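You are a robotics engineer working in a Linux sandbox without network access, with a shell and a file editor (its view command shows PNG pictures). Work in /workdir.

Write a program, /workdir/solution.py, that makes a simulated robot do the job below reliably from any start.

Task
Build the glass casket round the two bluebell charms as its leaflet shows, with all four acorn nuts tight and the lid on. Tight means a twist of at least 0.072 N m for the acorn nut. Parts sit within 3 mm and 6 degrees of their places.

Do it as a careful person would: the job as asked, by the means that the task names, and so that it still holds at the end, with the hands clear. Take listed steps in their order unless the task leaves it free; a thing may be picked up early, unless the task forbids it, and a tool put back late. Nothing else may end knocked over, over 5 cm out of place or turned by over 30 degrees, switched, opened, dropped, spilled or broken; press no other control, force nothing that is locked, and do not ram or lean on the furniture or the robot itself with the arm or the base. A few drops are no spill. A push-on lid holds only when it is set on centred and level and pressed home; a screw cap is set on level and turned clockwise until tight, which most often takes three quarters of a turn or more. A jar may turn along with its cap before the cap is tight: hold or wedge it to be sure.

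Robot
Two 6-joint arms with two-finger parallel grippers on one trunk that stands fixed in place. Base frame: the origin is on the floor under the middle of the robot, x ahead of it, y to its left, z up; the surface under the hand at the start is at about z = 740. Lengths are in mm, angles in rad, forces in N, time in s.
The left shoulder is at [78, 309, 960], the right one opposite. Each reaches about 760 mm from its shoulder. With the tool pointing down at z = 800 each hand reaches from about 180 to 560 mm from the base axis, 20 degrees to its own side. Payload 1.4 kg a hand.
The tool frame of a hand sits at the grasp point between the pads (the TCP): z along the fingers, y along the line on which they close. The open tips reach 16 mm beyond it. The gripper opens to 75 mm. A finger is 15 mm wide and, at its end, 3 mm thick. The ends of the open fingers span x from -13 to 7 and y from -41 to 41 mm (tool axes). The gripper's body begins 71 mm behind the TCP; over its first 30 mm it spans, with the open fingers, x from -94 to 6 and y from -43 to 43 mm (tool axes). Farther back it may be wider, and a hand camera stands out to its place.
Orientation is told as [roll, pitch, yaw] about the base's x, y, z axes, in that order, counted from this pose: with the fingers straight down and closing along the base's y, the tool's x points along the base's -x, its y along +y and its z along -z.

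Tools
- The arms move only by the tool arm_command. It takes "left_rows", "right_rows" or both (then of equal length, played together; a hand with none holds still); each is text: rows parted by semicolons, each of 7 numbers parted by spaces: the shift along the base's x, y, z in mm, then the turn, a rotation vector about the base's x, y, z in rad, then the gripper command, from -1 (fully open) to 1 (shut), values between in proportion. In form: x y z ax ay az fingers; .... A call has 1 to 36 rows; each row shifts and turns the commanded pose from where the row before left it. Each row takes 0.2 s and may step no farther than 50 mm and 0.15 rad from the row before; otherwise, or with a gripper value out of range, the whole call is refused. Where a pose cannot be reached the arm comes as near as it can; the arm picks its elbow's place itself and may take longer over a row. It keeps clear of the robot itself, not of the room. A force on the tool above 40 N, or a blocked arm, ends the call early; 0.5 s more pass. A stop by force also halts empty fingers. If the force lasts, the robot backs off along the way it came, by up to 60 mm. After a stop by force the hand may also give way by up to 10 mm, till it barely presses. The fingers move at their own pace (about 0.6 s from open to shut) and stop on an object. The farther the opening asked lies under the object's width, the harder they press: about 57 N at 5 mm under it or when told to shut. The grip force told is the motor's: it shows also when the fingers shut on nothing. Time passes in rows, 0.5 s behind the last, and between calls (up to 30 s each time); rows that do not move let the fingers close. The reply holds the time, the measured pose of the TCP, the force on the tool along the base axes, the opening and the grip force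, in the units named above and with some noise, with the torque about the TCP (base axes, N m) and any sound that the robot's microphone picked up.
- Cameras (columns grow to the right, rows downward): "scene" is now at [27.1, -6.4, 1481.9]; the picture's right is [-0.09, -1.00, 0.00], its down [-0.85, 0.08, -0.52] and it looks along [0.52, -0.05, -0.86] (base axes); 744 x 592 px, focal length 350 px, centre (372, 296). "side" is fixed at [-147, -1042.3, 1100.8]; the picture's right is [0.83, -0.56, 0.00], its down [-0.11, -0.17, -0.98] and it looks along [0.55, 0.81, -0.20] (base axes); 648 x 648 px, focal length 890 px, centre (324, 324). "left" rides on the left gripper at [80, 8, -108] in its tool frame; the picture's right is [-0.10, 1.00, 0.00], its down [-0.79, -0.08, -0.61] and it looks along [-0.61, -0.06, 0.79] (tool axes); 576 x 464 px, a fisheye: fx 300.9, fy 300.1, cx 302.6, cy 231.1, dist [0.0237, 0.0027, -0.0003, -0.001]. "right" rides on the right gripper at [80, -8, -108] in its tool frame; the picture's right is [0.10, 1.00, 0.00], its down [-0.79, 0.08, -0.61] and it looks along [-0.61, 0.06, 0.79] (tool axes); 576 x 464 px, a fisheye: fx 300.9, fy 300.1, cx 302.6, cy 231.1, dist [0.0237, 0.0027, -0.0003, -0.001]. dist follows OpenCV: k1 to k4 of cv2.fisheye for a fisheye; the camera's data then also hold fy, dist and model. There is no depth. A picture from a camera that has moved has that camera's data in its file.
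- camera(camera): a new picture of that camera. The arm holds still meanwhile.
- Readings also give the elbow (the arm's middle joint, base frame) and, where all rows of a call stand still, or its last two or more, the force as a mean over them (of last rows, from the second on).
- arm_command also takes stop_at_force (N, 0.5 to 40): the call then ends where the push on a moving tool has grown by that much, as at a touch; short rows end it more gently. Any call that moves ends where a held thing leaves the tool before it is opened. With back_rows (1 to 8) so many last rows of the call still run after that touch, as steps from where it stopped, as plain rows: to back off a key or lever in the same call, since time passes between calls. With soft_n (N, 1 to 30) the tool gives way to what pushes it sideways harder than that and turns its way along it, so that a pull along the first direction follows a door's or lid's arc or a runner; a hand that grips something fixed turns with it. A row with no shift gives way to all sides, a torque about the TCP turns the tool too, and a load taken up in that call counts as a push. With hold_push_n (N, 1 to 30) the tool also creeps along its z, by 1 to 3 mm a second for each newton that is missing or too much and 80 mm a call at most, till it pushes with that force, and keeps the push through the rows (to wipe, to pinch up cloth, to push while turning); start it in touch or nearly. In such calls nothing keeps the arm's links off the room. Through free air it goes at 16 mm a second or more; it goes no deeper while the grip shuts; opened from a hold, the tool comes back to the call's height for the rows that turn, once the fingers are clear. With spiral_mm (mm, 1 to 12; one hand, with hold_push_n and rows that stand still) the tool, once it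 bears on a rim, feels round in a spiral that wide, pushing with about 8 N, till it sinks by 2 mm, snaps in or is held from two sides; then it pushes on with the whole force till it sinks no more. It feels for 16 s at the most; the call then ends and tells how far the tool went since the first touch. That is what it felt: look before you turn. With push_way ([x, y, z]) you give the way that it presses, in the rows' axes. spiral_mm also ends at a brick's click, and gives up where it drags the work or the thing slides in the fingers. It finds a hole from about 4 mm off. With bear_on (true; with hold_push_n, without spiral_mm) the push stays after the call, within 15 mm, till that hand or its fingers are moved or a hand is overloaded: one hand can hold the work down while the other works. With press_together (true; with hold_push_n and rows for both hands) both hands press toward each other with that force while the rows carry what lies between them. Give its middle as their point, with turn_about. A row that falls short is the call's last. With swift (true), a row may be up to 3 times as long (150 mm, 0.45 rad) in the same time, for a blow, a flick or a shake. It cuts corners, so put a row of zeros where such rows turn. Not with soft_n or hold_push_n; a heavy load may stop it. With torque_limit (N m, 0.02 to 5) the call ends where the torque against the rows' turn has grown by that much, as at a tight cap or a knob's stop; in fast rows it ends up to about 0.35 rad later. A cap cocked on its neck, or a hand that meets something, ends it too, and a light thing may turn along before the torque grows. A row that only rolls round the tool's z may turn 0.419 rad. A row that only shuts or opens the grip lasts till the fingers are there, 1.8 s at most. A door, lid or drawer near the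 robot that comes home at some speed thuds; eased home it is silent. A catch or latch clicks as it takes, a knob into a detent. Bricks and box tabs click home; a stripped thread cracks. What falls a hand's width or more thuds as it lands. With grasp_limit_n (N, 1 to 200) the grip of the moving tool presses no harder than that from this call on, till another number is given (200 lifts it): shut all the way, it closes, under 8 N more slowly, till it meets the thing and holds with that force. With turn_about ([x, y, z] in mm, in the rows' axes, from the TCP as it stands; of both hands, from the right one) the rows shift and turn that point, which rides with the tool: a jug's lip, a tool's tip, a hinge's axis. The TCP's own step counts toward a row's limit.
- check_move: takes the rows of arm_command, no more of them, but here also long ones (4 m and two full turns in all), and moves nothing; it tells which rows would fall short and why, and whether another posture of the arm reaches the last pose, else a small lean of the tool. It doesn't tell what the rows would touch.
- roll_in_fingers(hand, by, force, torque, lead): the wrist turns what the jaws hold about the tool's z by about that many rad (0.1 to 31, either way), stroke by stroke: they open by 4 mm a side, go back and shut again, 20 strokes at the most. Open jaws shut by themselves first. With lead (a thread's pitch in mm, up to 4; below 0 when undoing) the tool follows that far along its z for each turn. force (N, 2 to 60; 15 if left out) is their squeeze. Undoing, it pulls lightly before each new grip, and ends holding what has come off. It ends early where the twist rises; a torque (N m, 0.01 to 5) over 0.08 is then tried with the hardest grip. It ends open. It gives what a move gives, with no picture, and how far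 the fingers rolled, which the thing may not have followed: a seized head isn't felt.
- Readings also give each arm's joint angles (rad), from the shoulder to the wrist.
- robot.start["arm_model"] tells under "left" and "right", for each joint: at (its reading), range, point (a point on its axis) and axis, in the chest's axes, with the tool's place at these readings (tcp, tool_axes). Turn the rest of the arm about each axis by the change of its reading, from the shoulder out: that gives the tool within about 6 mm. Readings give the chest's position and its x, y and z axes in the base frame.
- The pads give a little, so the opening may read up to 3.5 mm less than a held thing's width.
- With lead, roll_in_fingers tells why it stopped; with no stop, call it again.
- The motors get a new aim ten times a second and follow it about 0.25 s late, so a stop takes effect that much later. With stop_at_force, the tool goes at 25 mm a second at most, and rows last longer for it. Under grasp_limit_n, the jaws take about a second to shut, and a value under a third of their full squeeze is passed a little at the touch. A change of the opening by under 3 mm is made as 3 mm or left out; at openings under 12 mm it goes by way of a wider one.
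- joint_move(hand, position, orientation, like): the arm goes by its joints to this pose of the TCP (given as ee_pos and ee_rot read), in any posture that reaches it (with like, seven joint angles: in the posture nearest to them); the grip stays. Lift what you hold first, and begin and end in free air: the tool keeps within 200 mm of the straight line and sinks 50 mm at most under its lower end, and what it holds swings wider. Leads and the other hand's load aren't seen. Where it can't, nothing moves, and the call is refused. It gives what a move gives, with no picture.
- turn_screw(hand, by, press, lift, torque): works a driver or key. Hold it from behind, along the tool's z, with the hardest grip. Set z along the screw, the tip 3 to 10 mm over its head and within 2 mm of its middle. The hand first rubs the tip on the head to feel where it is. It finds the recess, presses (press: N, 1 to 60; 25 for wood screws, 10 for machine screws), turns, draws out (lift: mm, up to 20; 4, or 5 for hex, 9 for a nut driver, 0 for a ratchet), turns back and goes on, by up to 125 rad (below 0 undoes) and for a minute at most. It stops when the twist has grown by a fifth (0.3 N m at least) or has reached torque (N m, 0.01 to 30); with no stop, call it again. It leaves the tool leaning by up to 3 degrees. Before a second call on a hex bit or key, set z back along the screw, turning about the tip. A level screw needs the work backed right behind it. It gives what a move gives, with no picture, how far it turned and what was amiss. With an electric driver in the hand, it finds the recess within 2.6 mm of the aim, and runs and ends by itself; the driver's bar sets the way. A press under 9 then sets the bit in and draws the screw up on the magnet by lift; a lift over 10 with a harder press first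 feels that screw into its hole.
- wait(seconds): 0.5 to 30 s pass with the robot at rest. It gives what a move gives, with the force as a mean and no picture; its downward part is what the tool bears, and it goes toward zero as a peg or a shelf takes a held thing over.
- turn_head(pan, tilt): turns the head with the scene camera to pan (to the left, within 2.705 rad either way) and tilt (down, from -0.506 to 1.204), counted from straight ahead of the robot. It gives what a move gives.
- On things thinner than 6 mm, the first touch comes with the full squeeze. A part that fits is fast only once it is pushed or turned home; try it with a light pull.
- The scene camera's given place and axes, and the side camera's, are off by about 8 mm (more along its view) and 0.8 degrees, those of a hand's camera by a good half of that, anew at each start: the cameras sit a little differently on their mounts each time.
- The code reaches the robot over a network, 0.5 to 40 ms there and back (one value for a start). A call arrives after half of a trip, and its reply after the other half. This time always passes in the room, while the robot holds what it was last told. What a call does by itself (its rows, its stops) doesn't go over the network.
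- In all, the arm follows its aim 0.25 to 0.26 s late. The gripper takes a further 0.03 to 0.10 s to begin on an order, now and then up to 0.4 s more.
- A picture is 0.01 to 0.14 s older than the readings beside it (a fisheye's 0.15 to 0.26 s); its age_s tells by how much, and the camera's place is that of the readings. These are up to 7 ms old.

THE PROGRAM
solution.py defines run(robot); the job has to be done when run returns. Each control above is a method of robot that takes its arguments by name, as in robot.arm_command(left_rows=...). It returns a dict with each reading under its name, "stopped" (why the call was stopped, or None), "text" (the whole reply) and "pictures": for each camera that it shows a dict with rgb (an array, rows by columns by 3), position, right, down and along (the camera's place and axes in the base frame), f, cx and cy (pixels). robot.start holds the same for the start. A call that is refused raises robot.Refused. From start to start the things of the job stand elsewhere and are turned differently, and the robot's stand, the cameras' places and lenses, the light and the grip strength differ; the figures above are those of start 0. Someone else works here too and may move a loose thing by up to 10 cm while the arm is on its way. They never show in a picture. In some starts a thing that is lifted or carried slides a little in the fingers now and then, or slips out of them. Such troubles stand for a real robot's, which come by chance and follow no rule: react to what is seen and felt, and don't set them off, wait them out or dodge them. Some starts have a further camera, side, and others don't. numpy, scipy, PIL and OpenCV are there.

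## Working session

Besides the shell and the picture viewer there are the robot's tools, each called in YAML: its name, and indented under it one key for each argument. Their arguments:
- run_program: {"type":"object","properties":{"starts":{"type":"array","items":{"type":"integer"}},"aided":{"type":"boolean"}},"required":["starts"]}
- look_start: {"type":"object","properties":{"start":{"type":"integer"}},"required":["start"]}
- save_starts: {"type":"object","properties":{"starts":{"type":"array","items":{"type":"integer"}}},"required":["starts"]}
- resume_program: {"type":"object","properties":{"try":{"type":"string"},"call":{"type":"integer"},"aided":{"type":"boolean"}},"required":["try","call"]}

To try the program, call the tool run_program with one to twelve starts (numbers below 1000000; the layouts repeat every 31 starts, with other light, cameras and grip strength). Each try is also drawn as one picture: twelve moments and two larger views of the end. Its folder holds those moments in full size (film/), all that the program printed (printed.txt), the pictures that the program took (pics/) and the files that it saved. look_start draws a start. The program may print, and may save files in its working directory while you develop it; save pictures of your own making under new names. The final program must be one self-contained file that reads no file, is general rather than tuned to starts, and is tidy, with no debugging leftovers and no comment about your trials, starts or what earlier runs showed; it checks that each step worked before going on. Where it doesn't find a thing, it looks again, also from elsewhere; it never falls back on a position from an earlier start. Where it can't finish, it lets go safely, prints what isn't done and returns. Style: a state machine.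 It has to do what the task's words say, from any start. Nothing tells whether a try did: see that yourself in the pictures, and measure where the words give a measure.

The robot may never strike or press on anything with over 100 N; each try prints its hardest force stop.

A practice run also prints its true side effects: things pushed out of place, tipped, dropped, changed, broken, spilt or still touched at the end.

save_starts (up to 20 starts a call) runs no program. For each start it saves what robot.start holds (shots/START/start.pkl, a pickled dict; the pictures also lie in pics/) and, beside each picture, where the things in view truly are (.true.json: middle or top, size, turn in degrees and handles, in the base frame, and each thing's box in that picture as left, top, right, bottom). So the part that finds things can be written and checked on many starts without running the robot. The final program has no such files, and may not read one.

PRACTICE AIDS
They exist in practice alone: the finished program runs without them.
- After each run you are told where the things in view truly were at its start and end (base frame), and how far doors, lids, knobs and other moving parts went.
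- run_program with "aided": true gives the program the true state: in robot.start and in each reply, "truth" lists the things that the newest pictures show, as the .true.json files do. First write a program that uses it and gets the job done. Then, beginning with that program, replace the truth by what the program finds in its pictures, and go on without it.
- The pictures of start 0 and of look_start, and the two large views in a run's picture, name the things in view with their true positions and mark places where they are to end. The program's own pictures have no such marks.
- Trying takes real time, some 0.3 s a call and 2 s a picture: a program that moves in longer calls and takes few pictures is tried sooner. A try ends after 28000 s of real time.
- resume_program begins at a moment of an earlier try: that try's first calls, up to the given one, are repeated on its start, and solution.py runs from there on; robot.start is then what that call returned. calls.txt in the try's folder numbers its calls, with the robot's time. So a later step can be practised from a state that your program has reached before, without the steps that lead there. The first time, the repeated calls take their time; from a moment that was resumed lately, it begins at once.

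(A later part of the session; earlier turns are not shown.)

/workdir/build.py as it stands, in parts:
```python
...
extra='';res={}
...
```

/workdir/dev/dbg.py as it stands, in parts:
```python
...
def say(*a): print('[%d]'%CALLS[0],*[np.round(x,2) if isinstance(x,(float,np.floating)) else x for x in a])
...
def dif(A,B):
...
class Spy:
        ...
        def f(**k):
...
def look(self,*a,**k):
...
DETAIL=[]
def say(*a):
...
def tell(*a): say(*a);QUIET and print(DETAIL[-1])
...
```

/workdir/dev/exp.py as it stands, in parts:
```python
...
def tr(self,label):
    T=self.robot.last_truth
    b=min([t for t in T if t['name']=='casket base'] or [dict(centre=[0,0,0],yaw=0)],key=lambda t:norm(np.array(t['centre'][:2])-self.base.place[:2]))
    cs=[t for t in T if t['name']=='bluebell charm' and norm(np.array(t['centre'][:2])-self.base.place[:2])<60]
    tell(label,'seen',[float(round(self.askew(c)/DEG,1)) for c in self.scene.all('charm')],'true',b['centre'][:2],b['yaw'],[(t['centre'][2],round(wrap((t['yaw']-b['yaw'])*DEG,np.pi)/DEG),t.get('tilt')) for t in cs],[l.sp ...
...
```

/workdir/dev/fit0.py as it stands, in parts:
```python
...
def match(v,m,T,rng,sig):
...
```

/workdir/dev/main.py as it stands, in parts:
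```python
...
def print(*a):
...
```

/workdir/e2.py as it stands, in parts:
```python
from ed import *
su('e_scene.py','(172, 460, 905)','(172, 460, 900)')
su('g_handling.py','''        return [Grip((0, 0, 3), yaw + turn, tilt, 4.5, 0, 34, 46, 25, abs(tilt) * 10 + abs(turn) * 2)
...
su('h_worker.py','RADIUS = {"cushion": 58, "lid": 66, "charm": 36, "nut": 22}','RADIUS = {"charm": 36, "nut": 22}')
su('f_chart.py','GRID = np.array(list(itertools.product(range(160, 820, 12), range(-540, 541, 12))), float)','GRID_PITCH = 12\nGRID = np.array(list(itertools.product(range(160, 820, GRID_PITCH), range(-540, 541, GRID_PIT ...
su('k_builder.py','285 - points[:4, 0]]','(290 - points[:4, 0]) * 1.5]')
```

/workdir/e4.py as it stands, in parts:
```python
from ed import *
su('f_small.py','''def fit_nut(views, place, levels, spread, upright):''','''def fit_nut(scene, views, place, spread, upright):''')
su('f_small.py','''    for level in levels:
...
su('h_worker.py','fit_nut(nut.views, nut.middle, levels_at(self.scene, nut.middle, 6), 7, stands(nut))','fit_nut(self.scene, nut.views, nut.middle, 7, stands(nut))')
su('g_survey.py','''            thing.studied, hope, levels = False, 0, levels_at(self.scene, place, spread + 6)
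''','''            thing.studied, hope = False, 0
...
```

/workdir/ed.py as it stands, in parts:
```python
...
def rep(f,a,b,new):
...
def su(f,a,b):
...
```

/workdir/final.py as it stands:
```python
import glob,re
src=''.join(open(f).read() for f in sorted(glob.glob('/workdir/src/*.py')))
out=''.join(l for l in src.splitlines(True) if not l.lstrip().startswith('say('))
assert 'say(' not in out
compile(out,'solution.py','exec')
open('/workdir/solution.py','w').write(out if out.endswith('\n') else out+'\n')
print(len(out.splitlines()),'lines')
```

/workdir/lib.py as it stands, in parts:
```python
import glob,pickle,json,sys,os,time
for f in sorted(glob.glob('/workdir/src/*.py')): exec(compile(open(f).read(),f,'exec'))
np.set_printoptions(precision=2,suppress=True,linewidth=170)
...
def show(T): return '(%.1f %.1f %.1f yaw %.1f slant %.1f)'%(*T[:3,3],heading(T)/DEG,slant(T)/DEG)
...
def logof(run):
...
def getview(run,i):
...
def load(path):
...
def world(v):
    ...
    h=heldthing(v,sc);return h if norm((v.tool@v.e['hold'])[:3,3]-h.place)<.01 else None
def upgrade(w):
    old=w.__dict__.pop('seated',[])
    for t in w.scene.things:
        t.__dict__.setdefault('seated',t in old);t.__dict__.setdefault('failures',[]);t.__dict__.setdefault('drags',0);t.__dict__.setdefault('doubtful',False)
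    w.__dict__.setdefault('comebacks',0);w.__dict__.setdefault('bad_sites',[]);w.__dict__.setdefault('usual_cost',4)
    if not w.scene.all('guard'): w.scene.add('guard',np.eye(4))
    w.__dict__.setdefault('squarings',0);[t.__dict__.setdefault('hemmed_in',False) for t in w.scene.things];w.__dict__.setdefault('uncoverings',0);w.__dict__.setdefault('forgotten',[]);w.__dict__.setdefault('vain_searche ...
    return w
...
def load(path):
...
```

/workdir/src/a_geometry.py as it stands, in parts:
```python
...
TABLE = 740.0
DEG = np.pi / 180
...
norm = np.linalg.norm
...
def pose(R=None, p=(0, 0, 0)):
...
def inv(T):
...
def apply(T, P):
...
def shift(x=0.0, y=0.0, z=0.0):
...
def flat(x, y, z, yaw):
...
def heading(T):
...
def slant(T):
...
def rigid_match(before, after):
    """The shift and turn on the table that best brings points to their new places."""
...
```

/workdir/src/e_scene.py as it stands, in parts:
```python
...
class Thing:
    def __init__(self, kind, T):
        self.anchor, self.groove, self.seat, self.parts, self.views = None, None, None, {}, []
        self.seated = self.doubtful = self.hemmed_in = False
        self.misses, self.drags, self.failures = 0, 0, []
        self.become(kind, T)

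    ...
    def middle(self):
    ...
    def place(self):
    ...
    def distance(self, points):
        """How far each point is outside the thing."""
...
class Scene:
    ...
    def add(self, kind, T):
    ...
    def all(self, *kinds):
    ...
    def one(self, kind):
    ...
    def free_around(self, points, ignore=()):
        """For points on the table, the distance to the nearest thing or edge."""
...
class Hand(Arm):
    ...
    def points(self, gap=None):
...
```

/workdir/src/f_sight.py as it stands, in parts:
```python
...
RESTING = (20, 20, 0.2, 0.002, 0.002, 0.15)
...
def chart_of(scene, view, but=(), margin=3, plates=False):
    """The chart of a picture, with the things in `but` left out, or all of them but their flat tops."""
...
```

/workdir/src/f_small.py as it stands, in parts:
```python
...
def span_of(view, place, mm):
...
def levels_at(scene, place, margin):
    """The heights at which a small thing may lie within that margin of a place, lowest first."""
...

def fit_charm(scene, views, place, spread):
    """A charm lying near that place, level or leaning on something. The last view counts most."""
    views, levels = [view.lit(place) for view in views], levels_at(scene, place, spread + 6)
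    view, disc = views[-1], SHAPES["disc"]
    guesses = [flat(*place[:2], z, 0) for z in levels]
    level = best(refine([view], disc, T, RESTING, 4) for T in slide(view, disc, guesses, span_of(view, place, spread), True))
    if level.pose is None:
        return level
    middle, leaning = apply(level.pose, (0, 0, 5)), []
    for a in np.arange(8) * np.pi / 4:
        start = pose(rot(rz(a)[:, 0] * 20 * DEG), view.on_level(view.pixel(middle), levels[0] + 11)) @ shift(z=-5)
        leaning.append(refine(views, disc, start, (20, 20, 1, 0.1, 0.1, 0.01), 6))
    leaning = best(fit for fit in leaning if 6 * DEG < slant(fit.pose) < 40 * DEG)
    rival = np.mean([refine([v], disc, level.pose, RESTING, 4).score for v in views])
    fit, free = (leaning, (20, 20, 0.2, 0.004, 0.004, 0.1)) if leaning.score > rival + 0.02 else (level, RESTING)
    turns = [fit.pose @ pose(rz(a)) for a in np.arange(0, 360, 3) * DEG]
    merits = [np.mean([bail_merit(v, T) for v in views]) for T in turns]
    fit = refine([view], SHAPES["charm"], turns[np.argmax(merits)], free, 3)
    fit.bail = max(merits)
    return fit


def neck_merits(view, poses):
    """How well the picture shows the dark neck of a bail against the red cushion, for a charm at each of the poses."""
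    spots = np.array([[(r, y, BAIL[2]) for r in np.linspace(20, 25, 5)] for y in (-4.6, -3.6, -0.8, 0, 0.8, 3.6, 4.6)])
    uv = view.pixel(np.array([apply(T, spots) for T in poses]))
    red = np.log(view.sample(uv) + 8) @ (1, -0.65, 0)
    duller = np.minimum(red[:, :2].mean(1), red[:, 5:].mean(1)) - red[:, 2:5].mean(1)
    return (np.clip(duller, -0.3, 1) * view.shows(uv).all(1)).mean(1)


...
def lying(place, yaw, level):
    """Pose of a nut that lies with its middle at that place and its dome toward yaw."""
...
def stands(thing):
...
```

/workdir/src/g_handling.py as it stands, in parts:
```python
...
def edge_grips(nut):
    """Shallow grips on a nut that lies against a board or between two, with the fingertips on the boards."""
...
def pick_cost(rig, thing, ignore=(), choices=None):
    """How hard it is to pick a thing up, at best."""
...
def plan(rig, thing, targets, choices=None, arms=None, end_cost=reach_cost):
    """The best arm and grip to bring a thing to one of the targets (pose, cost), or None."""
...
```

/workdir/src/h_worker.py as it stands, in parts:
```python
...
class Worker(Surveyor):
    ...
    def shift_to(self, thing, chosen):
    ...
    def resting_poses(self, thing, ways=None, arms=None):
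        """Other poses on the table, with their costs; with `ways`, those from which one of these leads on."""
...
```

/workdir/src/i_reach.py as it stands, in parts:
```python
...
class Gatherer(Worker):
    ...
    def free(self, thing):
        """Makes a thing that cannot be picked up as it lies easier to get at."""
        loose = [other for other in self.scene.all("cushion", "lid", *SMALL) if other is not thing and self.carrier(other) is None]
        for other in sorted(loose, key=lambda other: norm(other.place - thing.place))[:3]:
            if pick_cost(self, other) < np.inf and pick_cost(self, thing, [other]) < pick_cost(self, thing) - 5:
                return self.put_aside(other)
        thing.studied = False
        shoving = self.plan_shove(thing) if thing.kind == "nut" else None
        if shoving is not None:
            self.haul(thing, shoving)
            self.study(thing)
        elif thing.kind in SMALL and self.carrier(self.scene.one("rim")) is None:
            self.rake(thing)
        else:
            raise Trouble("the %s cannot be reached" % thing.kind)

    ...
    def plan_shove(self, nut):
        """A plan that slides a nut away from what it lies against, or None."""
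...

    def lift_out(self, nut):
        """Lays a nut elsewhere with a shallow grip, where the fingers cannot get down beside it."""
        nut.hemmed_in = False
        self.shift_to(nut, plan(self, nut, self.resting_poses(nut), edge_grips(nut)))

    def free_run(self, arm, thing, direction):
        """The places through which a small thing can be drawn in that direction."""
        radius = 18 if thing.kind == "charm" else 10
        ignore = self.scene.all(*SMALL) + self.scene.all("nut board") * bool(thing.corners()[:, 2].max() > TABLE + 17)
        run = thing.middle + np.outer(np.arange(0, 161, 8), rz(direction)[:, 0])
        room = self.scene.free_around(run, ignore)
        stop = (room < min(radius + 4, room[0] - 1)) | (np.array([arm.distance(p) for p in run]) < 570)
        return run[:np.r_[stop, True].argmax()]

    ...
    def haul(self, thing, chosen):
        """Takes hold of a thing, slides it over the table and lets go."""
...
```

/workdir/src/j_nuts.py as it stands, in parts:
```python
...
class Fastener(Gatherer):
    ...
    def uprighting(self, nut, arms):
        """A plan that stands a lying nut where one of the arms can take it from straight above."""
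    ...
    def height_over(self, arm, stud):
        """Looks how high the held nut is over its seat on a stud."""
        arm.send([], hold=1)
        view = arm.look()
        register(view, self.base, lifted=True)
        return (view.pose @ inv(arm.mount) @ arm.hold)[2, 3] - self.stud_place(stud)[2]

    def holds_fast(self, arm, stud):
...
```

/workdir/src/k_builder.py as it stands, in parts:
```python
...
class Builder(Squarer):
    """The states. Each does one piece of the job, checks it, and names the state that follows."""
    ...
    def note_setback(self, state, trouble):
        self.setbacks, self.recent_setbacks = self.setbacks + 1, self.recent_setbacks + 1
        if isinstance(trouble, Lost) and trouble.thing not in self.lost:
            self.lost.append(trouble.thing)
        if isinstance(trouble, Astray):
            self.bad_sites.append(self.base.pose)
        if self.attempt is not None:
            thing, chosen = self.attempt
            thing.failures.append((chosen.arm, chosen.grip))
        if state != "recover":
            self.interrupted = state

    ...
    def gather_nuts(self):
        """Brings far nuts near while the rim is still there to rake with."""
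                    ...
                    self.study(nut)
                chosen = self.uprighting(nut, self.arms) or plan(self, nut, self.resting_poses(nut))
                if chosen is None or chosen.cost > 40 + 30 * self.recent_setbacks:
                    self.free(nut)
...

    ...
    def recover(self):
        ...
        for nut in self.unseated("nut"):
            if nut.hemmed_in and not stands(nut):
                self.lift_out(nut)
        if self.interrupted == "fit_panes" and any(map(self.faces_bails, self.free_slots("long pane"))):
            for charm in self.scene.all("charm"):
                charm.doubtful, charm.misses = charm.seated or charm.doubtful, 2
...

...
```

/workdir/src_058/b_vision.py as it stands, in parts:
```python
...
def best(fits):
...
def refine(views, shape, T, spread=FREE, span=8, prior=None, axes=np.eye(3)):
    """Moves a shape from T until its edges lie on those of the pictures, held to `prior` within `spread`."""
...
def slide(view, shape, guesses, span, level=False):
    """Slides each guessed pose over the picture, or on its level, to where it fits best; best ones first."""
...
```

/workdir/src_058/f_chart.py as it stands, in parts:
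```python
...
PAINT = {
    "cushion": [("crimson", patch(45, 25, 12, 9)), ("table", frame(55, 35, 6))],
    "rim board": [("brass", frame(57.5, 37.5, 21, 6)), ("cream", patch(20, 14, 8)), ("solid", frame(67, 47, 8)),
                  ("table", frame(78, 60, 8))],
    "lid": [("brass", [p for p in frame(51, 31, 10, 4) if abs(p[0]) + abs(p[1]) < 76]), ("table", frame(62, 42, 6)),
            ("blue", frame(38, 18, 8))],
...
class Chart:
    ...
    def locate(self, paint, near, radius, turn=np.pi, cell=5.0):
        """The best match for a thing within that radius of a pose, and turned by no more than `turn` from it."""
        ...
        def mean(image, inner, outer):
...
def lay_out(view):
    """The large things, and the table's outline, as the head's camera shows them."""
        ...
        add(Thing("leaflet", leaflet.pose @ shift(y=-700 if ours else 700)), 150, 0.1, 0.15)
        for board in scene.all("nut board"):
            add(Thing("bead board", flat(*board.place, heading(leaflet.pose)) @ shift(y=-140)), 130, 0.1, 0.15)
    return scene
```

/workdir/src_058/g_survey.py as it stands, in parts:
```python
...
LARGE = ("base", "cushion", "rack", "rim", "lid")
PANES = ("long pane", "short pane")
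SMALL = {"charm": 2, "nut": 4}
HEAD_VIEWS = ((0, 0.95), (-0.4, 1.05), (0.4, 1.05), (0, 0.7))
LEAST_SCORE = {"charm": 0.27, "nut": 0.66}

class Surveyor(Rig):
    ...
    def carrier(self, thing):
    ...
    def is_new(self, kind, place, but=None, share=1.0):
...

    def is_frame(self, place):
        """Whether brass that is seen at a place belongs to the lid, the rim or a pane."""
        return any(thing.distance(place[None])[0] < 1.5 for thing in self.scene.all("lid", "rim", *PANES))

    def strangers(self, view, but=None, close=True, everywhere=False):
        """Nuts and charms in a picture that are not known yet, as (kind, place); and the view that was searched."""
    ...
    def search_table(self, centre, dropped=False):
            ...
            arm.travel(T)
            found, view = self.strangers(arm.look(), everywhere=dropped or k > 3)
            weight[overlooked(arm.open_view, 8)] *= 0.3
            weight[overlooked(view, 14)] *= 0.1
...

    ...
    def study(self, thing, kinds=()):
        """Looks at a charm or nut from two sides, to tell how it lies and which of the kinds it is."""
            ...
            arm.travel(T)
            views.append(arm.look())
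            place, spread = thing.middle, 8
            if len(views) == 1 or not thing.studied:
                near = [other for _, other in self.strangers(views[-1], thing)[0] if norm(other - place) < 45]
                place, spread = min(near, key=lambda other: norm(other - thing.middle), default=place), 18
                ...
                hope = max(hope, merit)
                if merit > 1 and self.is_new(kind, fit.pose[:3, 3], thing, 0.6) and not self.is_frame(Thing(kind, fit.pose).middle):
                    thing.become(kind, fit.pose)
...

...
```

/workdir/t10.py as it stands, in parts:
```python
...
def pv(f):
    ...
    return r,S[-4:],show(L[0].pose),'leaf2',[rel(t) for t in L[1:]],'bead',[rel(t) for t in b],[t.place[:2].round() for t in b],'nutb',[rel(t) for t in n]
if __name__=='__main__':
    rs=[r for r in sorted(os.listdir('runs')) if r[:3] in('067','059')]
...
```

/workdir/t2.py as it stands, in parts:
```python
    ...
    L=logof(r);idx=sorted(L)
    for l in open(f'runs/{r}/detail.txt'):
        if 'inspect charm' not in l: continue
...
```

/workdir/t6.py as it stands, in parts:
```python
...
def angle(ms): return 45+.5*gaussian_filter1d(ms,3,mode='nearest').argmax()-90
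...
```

```bash
cd /workdir && export OMP_NUM_THREADS=1 && grep -h "study" runs/068_start253/detail.txt | cut -c1-120 | head -50; sed -n '/^def rigid_match/,/^def /p' src/*.py; grep -h "study" runs/068_start249/detail.txt | grep " 7[0-9][0-9]\.\|(7" | cut -c1-120 | head -24
cat > t11.py <<'EOF'
from lib import *
import lib
lib.say=lambda *a:None
for n in (253,249,273):
    r=f'068_start{n}';w,s=load(sorted(glob.glob(f'runs/{r}/ck_*.pkl'))[0][5:]);L=logof(r);b=w.scene.one('bead board');nb=w.scene.one('nut board')
    for i in sorted(L):
        if i<44 or L[i].get('mount') is None: continue
        try: v=getview(r,i)
        except Exception as e: continue
        if norm(v.pose[:2,3]-b.place[:2])>350: continue
        t=time.time();c=chart_of(w.scene,v,[w.scene.one('slab')],0);f=c.locate(PAINT['bead board'],b.pose,200,.1);g=c.locate(PAINT['nut board'],nb.pose,50,.1)
        print(n,i,round(v.pose[2,3]-740),round(f.score,2),f.pose[:2,3].round(),round(heading(f.pose)/DEG),'|',round(g.score,2),g.pose[:2,3].round(),round(time.time()-t,1))
EOF
python3 t11.py
```

```text
[50]    study r charm 0.12 (371.5 -444.5 746.4 yaw -5.4 slant 18.5) [ 400. -449.]
[50]    study r nut 1.09 (394.8 -452.0 746.4 yaw 18.9 slant 90.0) [ 400. -449.]
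[52]    study r charm 0.1 (399.2 -461.3 740.0 yaw -151.9 slant 0.0) [ 401. -450.]
[52]    study r nut 1.1 (394.6 -452.1 746.4 yaw 16.9 slant 90.0) [ 401. -450.]
[54]    study r charm 0.08 (206.9 -483.0 746.6 yaw 132.1 slant 17.6) [ 192. -473.]
[54]    study r nut 1.01 (195.1 -465.9 740.0 yaw 0.0 slant 0.0) [ 192. -473.]
[56]    study r charm 0.11 (189.2 -467.7 740.0 yaw 164.4 slant 0.0) [ 195. -466.]
[56]    study r nut 0.83 (198.0 -472.2 740.0 yaw 0.0 slant 0.0) [ 195. -466.]
[60]    study l charm 0.14 (352.0 8.9 746.3 yaw 61.5 slant 26.9) [347.   2.]
[60]    study l nut 0.94 (347.3 -8.0 746.4 yaw 80.7 slant 90.0) [347.   2.]
[62]    study l charm 0.11 (355.9 5.9 745.7 yaw 58.9 slant 26.5) [348.  -1.]
[62]    study l nut 1.12 (347.9 -8.8 746.4 yaw 82.6 slant 90.0) [348.  -1.]
[65]    study r charm 0.13 (307.0 -39.3 746.2 yaw 108.0 slant 19.2) [306. -48.]
[65]    study r nut 0.96 (302.6 -42.5 746.4 yaw -59.9 slant 90.0) [306. -48.]
[67]    study r charm 0.09 (296.5 -52.5 740.0 yaw 163.5 slant 0.0) [306. -49.]
[67]    study r nut 1.01 (308.0 -55.4 746.4 yaw 103.3 slant 90.0) [306. -49.]
[70]    study r charm 0.13 (536.7 -446.2 740.0 yaw -13.4 slant 0.0) [ 516. -473.]
[70]    study r nut 1.15 (511.4 -477.1 746.4 yaw 42.4 slant 90.0) [ 516. -473.]
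[73]    study r charm 0.07 (507.5 -468.2 740.0 yaw -176.8 slant 0.0) [ 517. -472.]
[73]    study r nut 1.18 (511.3 -477.7 746.4 yaw 43.4 slant 90.0) [ 517. -472.]
[77]    study r charm 0.09 (395.3 -441.2 740.0 yaw 155.3 slant 0.0) [ 400. -450.]
[77]    study r nut 1.15 (394.8 -452.3 746.4 yaw 18.7 slant 90.0) [ 400. -450.]
[79]    study r charm 0.08 (407.5 -458.9 740.0 yaw 119.3 slant 0.0) [ 401. -450.]
[79]    study r nut 1.13 (394.6 -452.1 746.4 yaw 16.6 slant 90.0) [ 401. -450.]
[90]    study r charm 0.11 (507.0 -466.9 740.0 yaw -43.8 slant 0.0) [ 514. -474.]
[90]    study r nut 1.17 (511.9 -477.1 746.4 yaw 43.9 slant 90.0) [ 514. -474.]
[92]    study r charm 0.08 (507.2 -469.0 740.0 yaw -15.8 slant 0.0) [ 517. -472.]
[92]    study r nut 1.17 (511.1 -478.0 746.4 yaw 43.4 slant 90.0) [ 517. -472.]
[101]    study r charm 0.12 (393.3 -440.4 746.4 yaw 155.7 slant 18.0) [ 399. -450.]
[101]    study r nut 1.18 (394.9 -452.3 746.4 yaw 19.4 slant 90.0) [ 399. -450.]
[103]    study r charm 0.13 (399.4 -458.7 746.4 yaw -143.9 slant 17.1) [ 402. -450.]
[103]    study r nut 1.14 (394.9 -452.2 746.4 yaw 18.6 slant 90.0) [ 402. -450.]
[106]    study r charm 0.42 (183.5 -237.3 746.3 yaw 35.2 slant 20.2) [ 199. -222.]
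[108]    study r charm 0.44 (182.7 -235.1 740.1 yaw 42.7 slant 0.0) [ 182. -237.]
[116]    study r charm 0.1 (507.2 -466.6 740.0 yaw -41.7 slant 0.0) [ 514. -474.]
[116]    study r nut 1.17 (511.5 -477.6 746.4 yaw 45.9 slant 90.0) [ 514. -474.]
[119]    study r charm 0.08 (507.6 -468.7 740.0 yaw -14.4 slant 0.0) [ 516. -473.]
[119]    study r nut 1.18 (511.1 -478.3 746.4 yaw 43.5 slant 90.0) [ 516. -473.]
[129]    study r charm 0.1 (396.0 -440.4 740.0 yaw 149.7 slant 0.0) [ 399. -450.]
[129]    study r nut 1.17 (394.9 -451.9 746.4 yaw 19.2 slant 90.0) [ 399. -450.]
[131]    study r charm 0.08 (404.9 -459.2 740.0 yaw 109.9 slant 0.0) [ 401. -450.]
[131]    study r nut 1.14 (394.7 -452.0 746.4 yaw 16.8 slant 90.0) [ 401. -450.]
[138]    study r charm 0.09 (506.9 -470.5 740.0 yaw 7.5 slant 0.0) [ 514. -474.]
[138]    study r nut 1.12 (511.8 -477.8 746.4 yaw 46.6 slant 90.0) [ 514. -474.]
[140]    study r charm 0.08 (507.4 -468.6 740.0 yaw -17.3 slant 0.0) [ 517. -473.]
[140]    study r nut 1.18 (511.2 -477.7 746.4 yaw 42.8 slant 90.0) [ 517. -473.]
[173]    study r charm 0.09 (374.3 -441.4 740.0 yaw -9.4 slant 0.0) [ 400. -450.]
[173]    study r nut 1.12 (394.4 -451.9 746.4 yaw 19.6 slant 90.0) [ 400. -450.]
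[175]    study r charm 0.13 (400.0 -460.3 745.4 yaw -138.8 slant 18.5) [ 401. -450.]
[175]    study r nut 1.14 (394.5 -452.5 746.4 yaw 18.1 slant 90.0) [ 401. -450.]
def rigid_match(before, after):
    """The shift and turn on the table that best brings points to their new places."""
    a, b = ((points - points.mean(0)) @ (1, 1j, 0) for points in (before, after))
    turn = np.angle((b * a.conj()).sum())
    return flat(*(after.mean(0) - rz(turn) @ before.mean(0))[:2], 0, turn)


def hand_pose(p, yaw, tilt=0.0, lean=0.0):
[50]    study r charm 0.46 (775.9 -193.3 745.9 yaw -108.1 slant 17.4) [ 780. -193.]
[52]    study r charm 0.24 (777.7 -194.0 740.0 yaw -96.6 slant 0.0) [ 777. -193.]
[52]    study r nut 0.5 (777.0 -181.7 746.5 yaw -133.4 slant 90.0) [ 777. -193.]
[56]    study l charm 0.15 (372.0 102.0 740.0 yaw 102.0 slant 0.0) [365.  93.]
[56]    study l nut 0.95 (360.8 93.1 746.4 yaw -0.9 slant 90.0) [365.  93.]
[58]    study l charm 0.14 (366.4 107.1 746.1 yaw 38.3 slant 24.6) [368.  93.]
[58]    study l nut 1.08 (360.3 93.5 746.5 yaw -2.9 slant 90.0) [368.  93.]
[61]    study r charm 0.56 (364.1 -48.0 740.0 yaw 174.2 slant 0.0) [364. -51.]
[63]    study r charm 0.59 (364.2 -48.3 740.0 yaw 174.0 slant 0.0) [364. -48.]
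[66]    study l charm 0.17 (343.0 -12.4 746.3 yaw -111.7 slant 18.7) [348.  -3.]
[66]    study l nut 1.03 (353.8 -5.5 746.4 yaw 156.9 slant 90.0) [348.  -3.]
[68]    study l charm 0.11 (345.7 -10.2 740.0 yaw -44.7 slant 0.0) [347.  -3.]
[68]    study l nut 1.18 (354.0 -5.1 746.4 yaw 157.0 slant 90.0) [347.  -3.]
[72]    study r charm 0.09 (368.1 -102.5 740.0 yaw 159.3 slant 0.0) [ 375. -112.]
[72]    study r nut 1.1 (378.6 -107.4 746.4 yaw -129.6 slant 90.0) [ 375. -112.]
[74]    study r charm 0.11 (368.0 -104.4 740.0 yaw -42.1 slant 0.0) [ 374. -113.]
[74]    study r nut 1.17 (379.4 -107.7 746.5 yaw -130.8 slant 90.0) [ 374. -113.]
[76]    study r charm 0.12 (539.9 -255.0 740.0 yaw 146.7 slant 0.0) [ 550. -253.]
[76]    study r nut 1.12 (555.9 -257.4 746.4 yaw 139.0 slant 90.0) [ 550. -253.]
[78]    study r charm 0.16 (540.5 -252.4 740.0 yaw -31.1 slant 0.0) [ 551. -253.]
[78]    study r nut 1.16 (555.1 -256.6 746.5 yaw 135.0 slant 90.0) [ 551. -253.]
[86]    study r charm 0.49 (775.8 -193.6 745.3 yaw -109.0 slant 17.2) [ 779. -193.]
[88]    study r charm 0.21 (778.0 -193.7 740.0 yaw -99.4 slant 0.0) [ 777. -194.]
[88]    study r nut 0.42 (772.6 -196.4 746.4 yaw 93.6 slant 90.0) [ 777. -194.]
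253 44 175 0.04 [ 401. -284.] -40 | 0.0 [ 207. -350.] 0.1
253 50 154 0.17 [ 261. -409.] -47 | 0.21 [ 260. -348.] 0.1
253 52 168 0.33 [ 160. -434.] -45 | 0.33 [ 262. -347.] 0.1
253 54 159 0.41 [ 156. -432.] -46 | 0.43 [ 254. -337.] 0.2
253 56 195 0.15 [ 320. -350.] -48 | 0.17 [ 261. -346.] 0.1
253 65 167 0.04 [ 259. -236.] -45 | 0.0 [ 207. -350.] 0.1
253 67 163 0.21 [ 404. -286.] -43 | 0.19 [ 298. -376.] 0.1
253 70 184 0.21 [ 258. -408.] -48 | 0.29 [ 256. -343.] 0.1
253 73 145 0.11 [ 266. -403.] -53 | 0.07 [ 266. -344.] 0.1
253 75 355 0.28 [ 411. -289.] -43 | 0.37 [ 266. -344.] 0.1
253 77 152 0.16 [ 261. -409.] -47 | 0.19 [ 262. -347.] 0.1
253 79 167 0.33 [ 160. -433.] -46 | 0.32 [ 262. -347.] 0.1
253 81 356 0.46 [ 161. -438.] -45 | 0.75 [ 261. -346.] 0.1
253 83 357 0.43 [ 161. -438.] -45 | 0.78 [ 261. -348.] 0.1
253 86 285 0.12 [ 381. -293.] -53 | 0.12 [ 259. -325.] 0.1
253 88 355 0.42 [ 159. -435.] -46 | 0.62 [ 272. -358.] 0.1
253 90 237 0.29 [ 323. -350.] -46 | 0.62 [ 257. -344.] 0.1
253 92 144 0.12 [ 269. -401.] -51 | 0.07 [ 251. -356.] 0.1
253 95 358 0.05 [ 409. -258.] -49 | 0.0 [ 207. -350.] 0.1
253 101 153 0.15 [ 261. -406.] -47 | 0.18 [ 260. -339.] 0.1
253 103 168 0.33 [ 159. -435.] -44 | 0.31 [ 259. -342.] 0.1
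253 106 178 0.18 [ 418. -292.] -42 | 0.1 [ 276. -310.] 0.1
253 108 163 0.18 [ 383. -249.] -42 | 0.63 [ 258. -343.] 0.1
253 114 358 0.51 [ 158. -435.] -45 | 0.54 [ 258. -350.] 0.1
253 116 239 0.29 [ 323. -350.] -47 | 0.62 [ 257. -343.] 0.1
253 119 144 0.12 [ 281. -388.] -51 | 0.07 [ 256. -351.] 0.1
253 121 286 0.35 [ 163. -438.] -46 | 0.76 [ 262. -348.] 0.1
253 127 356 0.46 [ 158. -435.] -46 | 0.69 [ 258. -349.] 0.1
253 129 154 0.16 [ 262. -407.] -47 | 0.18 [ 257. -341.] 0.1
253 131 167 0.33 [ 159. -434.] -45 | 0.34 [ 262. -347.] 0.1
253 133 356 0.12 [ 375. -229.] -61 | 0.0 [ 207. -350.] 0.1
253 136 284 0.42 [ 160. -434.] -46 | 0.73 [ 261. -338.] 0.1
253 138 238 0.28 [ 324. -351.] -47 | 0.61 [ 257. -344.] 0.1
253 140 143 0.11 [ 266. -401.] -53 | 0.08 [ 253. -353.] 0.1
253 149 177 0.22 [ 415. -293.] -43 | 0.39 [ 244. -327.] 0.1
253 157 161 0.26 [ 383. -258.] -44 | 0.0 [ 207. -350.] 0.1
253 173 155 0.16 [ 261. -406.] -47 | 0.2 [ 262. -346.] 0.1
253 175 167 0.33 [ 159. -435.] -45 | 0.33 [ 262. -347.] 0.1
253 177 173 0.31 [ 259. -407.] -46 | 0.71 [ 266. -351.] 0.1
253 179 173 0.51 [ 158. -434.] -46 | 0.46 [ 261. -347.] 0.1
249 50 193 0.2 [ 620. -168.] -4 | 0.73 [ 627. -212.] 0.1
249 52 167 0.31 [ 518. -347.] 0 | 0.52 [ 663. -213.] 0.1
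249 61 171 0.13 [ 382. -224.] -11 | 0.06 [ 626. -171.] 0.1
249 72 177 0.26 [ 579. -246.] -4 | 0.38 [ 621. -203.] 0.1
249 74 171 0.12 [ 525. -365.] -8 | 0.08 [ 619. -207.] 0.1
249 76 169 0.27 [ 522. -347.] 1 | 0.76 [ 633. -206.] 0.1
249 78 172 0.45 [ 517. -346.] 1 | 0.9 [ 630. -209.] 0.1
249 80 360 0.62 [ 525. -346.] 0 | 0.84 [ 634. -210.] 0.1
249 82 390 0.59 [ 523. -345.] 1 | 0.61 [ 622. -203.] 0.1
249 84 365 0.65 [ 521. -349.] 1 | 0.87 [ 632. -208.] 0.1
249 86 194 0.21 [ 627. -167.] -4 | 0.69 [ 631. -212.] 0.1
249 88 161 0.28 [ 517. -348.] 0 | 0.53 [ 664. -214.] 0.1
249 102 365 0.89 [ 522. -346.] 0 | 0.89 [ 632. -209.] 0.1
249 104 292 0.29 [ 582. -249.] -4 | 0.84 [ 625. -203.] 0.1
249 106 293 0.57 [ 522. -346.] 0 | 0.83 [ 632. -206.] 0.1
249 108 362 0.73 [ 524. -344.] -1 | 0.18 [ 665. -217.] 0.1
249 110 364 0.3 [ 523. -343.] -1 | 0.88 [ 634. -208.] 0.1
249 123 365 0.73 [ 523. -345.] 0 | 0.9 [ 630. -209.] 0.1
249 125 293 0.81 [ 521. -344.] 0 | 0.37 [ 631. -208.] 0.1
249 127 187 0.47 [ 524. -344.] 0 | 0.49 [ 621. -212.] 0.1
249 140 168 0.43 [ 522. -350.] 0 | 0.06 [ 592. -174.] 0.1
249 154 190 0.2 [ 620. -166.] -4 | 0.73 [ 627. -212.] 0.1
249 157 171 0.31 [ 518. -346.] 0 | 0.52 [ 663. -213.] 0.1
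273 50 172 0.4 [ 522. -447.] 0 | 0.17 [ 515. -294.] 0.1
273 52 159 0.6 [ 522. -447.] -1 | 0.37 [ 539. -285.] 0.1
273 54 175 0.2 [ 592. -330.] 1 | 0.71 [ 541. -287.] 0.1
273 56 168 0.57 [ 519. -447.] -1 | 0.65 [ 543. -286.] 0.1
273 58 185 0.24 [ 588. -246.] -3 | 0.42 [ 554. -287.] 0.1
273 61 180 0.28 [ 585. -245.] -1 | 0.44 [ 535. -286.] 0.1
273 71 176 0.28 [ 591. -331.] 0 | 0.91 [ 540. -285.] 0.1
273 73 161 0.24 [ 525. -328.] -1 | 0.61 [ 513. -286.] 0.1
273 75 359 0.91 [ 522. -448.] -1 | 0.9 [ 539. -287.] 0.1
273 77 169 0.37 [ 519. -448.] 0 | 0.73 [ 536. -287.] 0.1
273 79 173 0.49 [ 520. -448.] 0 | 0.89 [ 537. -287.] 0.1
```

```bash
cd /workdir && export OMP_NUM_THREADS=1 && cp -r src /tmp/src_067 && cat > e1.py <<'EOF'
from ed import *
import glob
f=[g.split('/')[-1] for g in glob.glob('/workdir/src/*.py') if 'def rigid_match' in open(g).read()][0]
rep(f,'def rigid_match(','    return flat(*(after.mean(0)','''def rigid_match(before, after):
    """The shift and small turn on the table that best bring points to their new places. One that has been moved is left out."""
    agree = norm((after - before - np.median(after - before, axis=0))[:, :2], axis=1) < 18
    if agree.sum() > 1:
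        before, after = before[agree], after[agree]
    a, b = ((points - points.mean(0)) @ (1, 1j, 0) for points in (before, after))
    turn = np.clip(np.angle((b * a.conj()).sum()), -0.035, 0.035)
''')
su('e_scene.py','self.misses, self.drags, self.failures = 0, 0, []','self.misses, self.drags, self.failures, self.sureness = 0, 0, [], 0.0')
su('f_chart.py','''        for board in scene.all("nut board"):
            add(Thing("bead board", flat(*board.place, heading(leaflet.pose)) @ shift(y=-140)), 130, 0.1, 0.15)
''','''        for board in scene.all("nut board"):
            beads = Thing("bead board", leaflet.pose @ shift(-145, apply(inv(leaflet.pose), board.place)[1] - 150))
            add(beads, 65, 0.1, 0.25)
            scene.things += [beads] * (beads not in scene.things)
''')
su('g_survey.py','''    def is_frame(self, place):
        """Whether brass that is seen at a place belongs to the lid, the rim or a pane."""
        return any(thing.distance(place[None])[0] < 1.5 for thing in self.scene.all("lid", "rim", *PANES))
''','''    def is_other_brass(self, place):
        """Whether brass that is seen at a place belongs to the lid, the rim, a pane or the other kit's beads."""
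        return (any(thing.distance(place[None])[0] < 1.5 for thing in self.scene.all("lid", "rim", *PANES))
                or any(board.distance(np.array([(*place[:2], TABLE + 25)]))[0] < 8 for board in self.scene.all("bead board")))

    def find_boards(self, view):
        """Corrects the poses of the boards that a hand's picture shows better than any before."""
        chart = chart_of(self.scene, view, self.scene.all("slab"), 0)
        for board in self.scene.all("nut board", "bead board"):
            fit = chart.locate(PAINT[board.kind], board.pose, 60, 0.1)
            if fit.score > max(board.sureness, LEAST_SCORE[board.kind]):
                say('   board', board.kind, fit.score, dif(board.pose, fit.pose))
                board.pose, board.sureness = fit.pose, fit.score
''')
su('g_survey.py','LEAST_SCORE = {"charm": 0.27, "nut": 0.66}','LEAST_SCORE = {"charm": 0.27, "nut": 0.66, "nut board": 0.68, "bead board": 0.38}')
su('g_survey.py','''                if merit > 1 and self.is_new(kind, fit.pose[:3, 3], thing, 0.6) and not self.is_frame(Thing(kind, fit.pose).middle):''','''                if merit > 1 and self.is_new(kind, fit.pose[:3, 3], thing, 0.6) and not self.is_other_brass(Thing(kind, fit.pose).middle):''')
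su('g_survey.py','''            views.append(arm.look())
            place, spread = thing.middle, 8
''','''            views.append(arm.look())
            self.find_boards(views[-1])
            place, spread = thing.middle, 8
''')
su('g_survey.py','''            found, view = self.strangers(arm.look(), everywhere=dropped or k > 3)
''','''            view = arm.look()
            self.find_boards(view)
            found, view = self.strangers(view, everywhere=dropped or k > 3)
''')
su('k_builder.py','''            thing.failures.append((chosen.arm, chosen.grip))
''','''            thing.failures.append((chosen.arm, chosen.grip))
            thing.studied = False
''')
EOF
python3 e1.py; grep -n "is_frame" src/*.py; sed -n '/^def upgrade(w)/,/^def load/p' lib.py; grep -n "hemmed_in" dev/dbg.py
sed -i 's/^def upgrade(w):/def upgrade(w):\n    for t in w.scene.things: vars(t).setdefault("sureness",0.0)/' lib.py
cat > t12.py <<'EOF'
from lib import *
import lib
lib.say=lambda *a:None
w,s=load('068_start249/ck_0157_place_base.pkl')
w.scene.one('nut board').pose=flat(630,-209,740,176*DEG);w.scene.one('bead board').pose=flat(522,-346,740,0)
nut=[t for t in w.scene.all('nut') if t.place[0]>500][0]
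d=lambda p:p and '%s tilt %d open %d cost %.0f'%(p.arm.name,p.grip.tilt/DEG,p.grip.opening,p.cost)
for xy,yaw in(((550,-252),137),((551,-262),170),((551,-262),-10),((551,-255),170),((551,-258),90),((551,-259),45),((590,-262),170),((500,-258),170)):
    nut.pose=lying(xy,yaw*DEG,740);t=time.time()
    print(xy,yaw,round(w.scene.free_around(nut.middle[None],[nut])[0],1),'pick',round(pick_cost(w,nut),1),'up',d(w.uprighting(nut,w.arms)),'| rest',d(plan(w,nut,w.resting_poses(nut))),'| shove',d(w.plan_shove(nut)),'| edge',d(plan(w,nut,w.resting_poses(nut),edge_grips(nut))),round(time.time()-t),flush=True)
EOF
(timeout 150 python3 t12.py > /tmp/t12.txt 2>&1 &); cat > t13.py <<'EOF'
from lib import *
import lib
lib.say=lambda *a:None
from t10 import pv
for f in('067_start273/pics/009','067_start273/pics/060','067_start253/pics/009','059_start222/pics/009','067_start249/pics/009','067_start269/pics/009'):
    sc=lay_out(pv(f'runs/{f}_scene.png'));print(f,[(t.kind,*map(int,t.place[:2])) for t in sc.all(*LARGE,'bead board')])
EOF
python3 t13.py; sleep 25; cat /tmp/t12.txt
```

```text
def upgrade(w):
    old=w.__dict__.pop('seated',[])
    for t in w.scene.things:
        t.__dict__.setdefault('seated',t in old);t.__dict__.setdefault('failures',[]);t.__dict__.setdefault('drags',0);t.__dict__.setdefault('doubtful',False)
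    w.__dict__.setdefault('comebacks',0);w.__dict__.setdefault('bad_sites',[]);w.__dict__.setdefault('usual_cost',4)
    if not w.scene.all('guard'): w.scene.add('guard',np.eye(4))
    w.__dict__.setdefault('squarings',0);[t.__dict__.setdefault('hemmed_in',False) for t in w.scene.things];w.__dict__.setdefault('uncoverings',0);w.__dict__.setdefault('forgotten',[]);w.__dict__.setdefault('vain_searches',0)
    return w
_load=load
def load(path):
47:    w.__dict__.setdefault('squarings',0);[t.__dict__.setdefault('hemmed_in',False) for t in w.scene.things];w.__dict__.setdefault('uncoverings',0);w.__dict__.setdefault('forgotten',[]);w.__dict__.setdefault('vain_searches',0);w.__dict__.setdefault('comebacks',0);w.__dict__.setdefault('bad_sites',[]);w.__dict__.setdefault('usual_cost',4)
067_start273/pics/009 [('cushion', 378, 110), ('lid', 395, -108), ('base', 509, 23), ('rack', 522, 246), ('rim', 537, -143), ('bead board', 501, -424)]
067_start273/pics/060 [('cushion', 378, 109), ('lid', 339, -98), ('base', 509, 22), ('rack', 522, 246), ('rim', 537, -143), ('bead board', 500, -425)]
(550, -252) 137 13.5 pick 13.5 up None | rest right tilt 10 open 34 cost 15 | shove None | edge right tilt 14 open 26 cost 3 2
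(551, -262) 170 9.0 pick 24.6 up None | rest right tilt 0 open 31 cost 27 | shove right tilt 45 open 26 cost 17 | edge right tilt 45 open 26 cost 8 3
(551, -262) -10 9.0 pick 24.6 up None | rest right tilt 0 open 31 cost 27 | shove right tilt 29 open 26 cost 17 | edge right tilt 45 open 26 cost 8 3
(551, -255) 170 16.0 pick 22.2 up None | rest right tilt 14 open 31 cost 24 | shove None | edge right tilt 10 open 26 cost 3 2
(551, -258) 90 13.0 pick 0.9 up right tilt 35 open 26 cost 13 | rest right tilt 0 open 26 cost 3 | shove None | edge right tilt 0 open 26 cost 2 1
(551, -259) 45 12.0 pick 12.5 up None | rest right tilt 5 open 34 cost 14 | shove None | edge right tilt 5 open 26 cost 5 2
(590, -262) 170 9.0 pick 33.7 up None | rest right tilt 14 open 31 cost 36 | shove right tilt 20 open 26 cost 15 | edge right tilt 20 open 26 cost 6 3
(500, -258) 170 13.0 pick 20.9 up None | rest right tilt 0 open 31 cost 23 | shove right tilt 14 open 26 cost 6 | edge right tilt 14 open 26 cost 4 3
Traceback (most recent call last):
  File "/workdir/t13.py", line 6, in <module>
    sc=lay_out(pv(f'runs/{f}_scene.png'));print(f,[(t.kind,*map(int,t.place[:2])) for t in sc.all(*LARGE,'bead board')])
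               ~~^^^^^^^^^^^^^^^^^^^^^^^
  File "/workdir/t10.py", line 5, in pv
    d=json.load(open(f[:-4]+'.json'));d['rgb']=cv2.imread(f)[...,::-1].copy();return View(d)
                ~~~~^^^^^^^^^^^^^^^^
FileNotFoundError: [Errno 2] No such file or directory: 'runs/067_start253/pics/009_scene.json'
```

```bash
cd /workdir && export OMP_NUM_THREADS=1 && cat > e1.py <<'EOF'
from ed import *
rep('i_reach.py','    def lift_out(self, nut):','    def free_run(','''    def plan_lift(self, nut):
        """A plan that lays a nut elsewhere with a shallow grip, where it lies against a board or between two; or None."""
        if stands(nut) or self.scene.free_around(nut.middle[None], [nut])[0] > 18 and not nut.hemmed_in:
            return None
        nut.hemmed_in = False
        return plan(self, nut, self.resting_poses(nut), edge_grips(nut))

''')
su('i_reach.py','''        shoving = self.plan_shove(thing) if thing.kind == "nut" else None
        if shoving is not None:
            self.haul(thing, shoving)
            self.study(thing)
''','''        shoving, lifting = (self.plan_shove(thing), self.plan_lift(thing)) if thing.kind == "nut" else (None, None)
        if shoving is not None:
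            self.haul(thing, shoving)
            self.study(thing)
        elif lifting is not None and (lifting.cost < 30 or self.carrier(self.scene.one("rim")) is not None):
            self.shift_to(thing, lifting)
''')
su('k_builder.py','''            if nut.hemmed_in and not stands(nut):
                self.lift_out(nut)
''','''            if nut.hemmed_in and not stands(nut):
                self.study(nut)
                self.shift_to(nut, self.plan_lift(nut))
''')
su('k_builder.py','''                chosen = self.uprighting(nut, self.arms) or plan(self, nut, self.resting_poses(nut))
''','''                chosen, lifting = self.uprighting(nut, self.arms) or plan(self, nut, self.resting_poses(nut)), self.plan_lift(nut)
                if lifting is not None and (chosen is None or lifting.cost + 9 < chosen.cost):
                    chosen = lifting
''')
su('f_small.py','''    level = best(refine([view], disc, T, RESTING, 4) for T in slide(view, disc, guesses, span_of(view, place, spread), True))
''','''    fits = [refine([view], disc, T, RESTING, 4) for T in slide(view, disc, guesses, span_of(view, place, spread), True)]
    borne = [fit for fit in fits if abs(fit.pose[2, 3] - levels_at(scene, fit.pose[:3, 3], 6)[-1]) < 3]
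    level = best(borne if best(borne).score > best(fits).score - 0.12 else fits)
''')
EOF
python3 e1.py; sed -n '/^class Fit/,/^def /p;/^def best/,/^def /p' src/b_vision.py; sed -n '/^def slide/,/^def /p' src/b_vision.py
cat > t14.py <<'EOF'
from lib import *
import lib,re
from multiprocessing import Pool
lib.say=lambda *a:None
src=open('/tmp/src_067/f_small.py').read();i=src.index('def fit_charm');exec(src[i:src.index('def neck_merits')].replace('def fit_charm','def old_charm'),vars(lib))
def one(r):
    out=[];L=logof(r);prev=None
    for l in open(f'runs/{r}/detail.txt'):
        m=re.match(r'\[(\d+)\] +study . charm ([\d.]+) .*\[ *(-?\d+)\. +(-?\d+)\.\]',l)
        if not m or float(m[2])<.2: continue
        c=int(m[1]);ii=[c] if prev is None or c-prev>3 else [prev,c];prev=c
        if len(ii)<2 or c not in L: continue
        vs=[getview(r,i) for i in ii];sc=world(vs[-1]);p=np.array([float(m[3]),float(m[4]),746])
        if len(levels_at(sc,p,14))<2: continue
        a,b=lib.old_charm(sc,vs,p,8),fit_charm(sc,vs,p,8)
        tc=[t for t in L[c].get('truth') or [] if t['name']=='bluebell charm' and norm(np.array(t['centre'][:2])-p[:2])<25]
        out.append((r,c,round(a.score,2),show(a.pose),'SAME' if np.allclose(a.pose,b.pose) else (round(b.score,2),show(b.pose)),[(t['centre'][2],t.get('tilt')) for t in tc]))
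    return out
if __name__=='__main__':
    for o in Pool(2).imap(one,[r for r in sorted(os.listdir('runs')) if r[:3] in('068','055')]):
        for x in o: print(*x)
EOF
timeout 120 python3 t14.py
```

```text
class Fit:
    """A shape's pose, how well it fits, on how many points, and how sure it is."""

    def __init__(self, T, score=0.0, count=0, information=None):
        self.pose, self.score, self.count, self.information = T, score, count, information


def best(fits):
def best(fits):
    return max(fits, key=lambda fit: fit.score, default=Fit(None))


FREE = (20, 20, 20, 0.15, 0.15, 0.15)


def refine(views, shape, T, spread=FREE, span=8, prior=None, axes=np.eye(3)):
def slide(view, shape, guesses, span, level=False):
    """Slides each guessed pose over the picture, or on its level, to where it fits best; best ones first."""
    maps, found = [np.pad(m, span) for m in edge_maps(view)], []
    for T in guesses:
        points, uv, _, normal = edge_pixels(view, shape, T)
        if len(uv) < 12:
            continue
        bins = np.round(np.arctan2(normal[:, 1], normal[:, 0]) * 8 / np.pi).astype(int) % 8
        total = sum(maps[b][y:y + 2 * span + 1, x:x + 2 * span + 1]
                    for (x, y), b in zip(np.round(uv).astype(int), bins))
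        move = np.array(np.unravel_index(total.argmax(), total.shape))[::-1] - span
        middle = uv.mean(0)
        if level:
            height = apply(T, points)[:, 2].mean()
            change = shift(*(view.on_level(middle + move, height) - view.on_level(middle, height)))
        else:
            change = view.pose @ pose(rot(np.cross(view.ray(middle), view.ray(middle + move)))) @ inv(view.pose)
        found.append((total.max() / (len(uv) + 20), change @ T))
    return [T for _, T in sorted(found, key=lambda f: -f[0])]


def search(view, shape, T, span, turns=(-0.08, -0.04, 0, 0.04, 0.08), scales=(0.95, 1, 1.05), **options):
055_start199 54 0.38 (448.4 -308.9 747.1 yaw -125.1 slant 15.8) SAME [(754.0, 0)]
055_start199 56 0.48 (448.2 -309.8 748.1 yaw -125.7 slant 0.0) SAME [(754.0, 0)]
055_start202 68 0.57 (581.5 -220.6 748.4 yaw -32.3 slant 0.1) SAME [(754.0, 0)]
055_start203 70 0.45 (633.4 -301.8 747.7 yaw 6.8 slant 20.7) SAME [(750.0, 20)]
055_start203 72 0.46 (635.1 -304.3 746.2 yaw 8.9 slant 18.4) (np.float64(0.46), '(635.1 -304.3 746.2 yaw 8.9 slant 18.3)') [(750.0, 20)]
055_start208 56 0.52 (343.7 -235.0 747.1 yaw 112.2 slant 14.4) SAME [(754.0, 0)]
055_start212 71 0.18 (390.2 -265.6 745.6 yaw 122.7 slant 18.1) SAME []
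068_start253 108 0.42 (182.7 -235.1 740.1 yaw 42.2 slant 0.0) (np.float64(0.47), '(182.8 -234.1 743.0 yaw 36.4 slant 12.4)') [(754.0, 0)]
```

```bash
cd /workdir && export OMP_NUM_THREADS=1 && cat > dev/exp.py <<'EOF'
def place_base(self):
    if not getattr(self,'told',0):
        self.told=1
        tell('found',[(t.kind[0],*[int(v) for v in t.middle],int(slant(t.pose)/DEG),int(min(pick_cost(self,t),999))) for t in self.scene.all(*SMALL)],[(*[int(v) for v in t.place[:2]],round(float(t.sureness),2)) for t in self.scene.all('nut board','bead board')])
    return "gather_nuts"
Builder.place_base=Builder.fit_cushion=place_base
def fit_rim(self):
    tell([l.split('] ',1)[1].strip()[:60] for l in DETAIL if 'take nut' in l or ' touch' in l])
    return None
Builder.fit_rim=fit_rim
EOF
python3 final.py; python3 lint.py | grep -v ^unused; python3 lint2.py; python3 build.py dbg QUIET=True MAXSET=5 exp main
```

```text
3577 lines
undefined traceback in step
set()
_solve 990 {'anchor'}
longest 153
```

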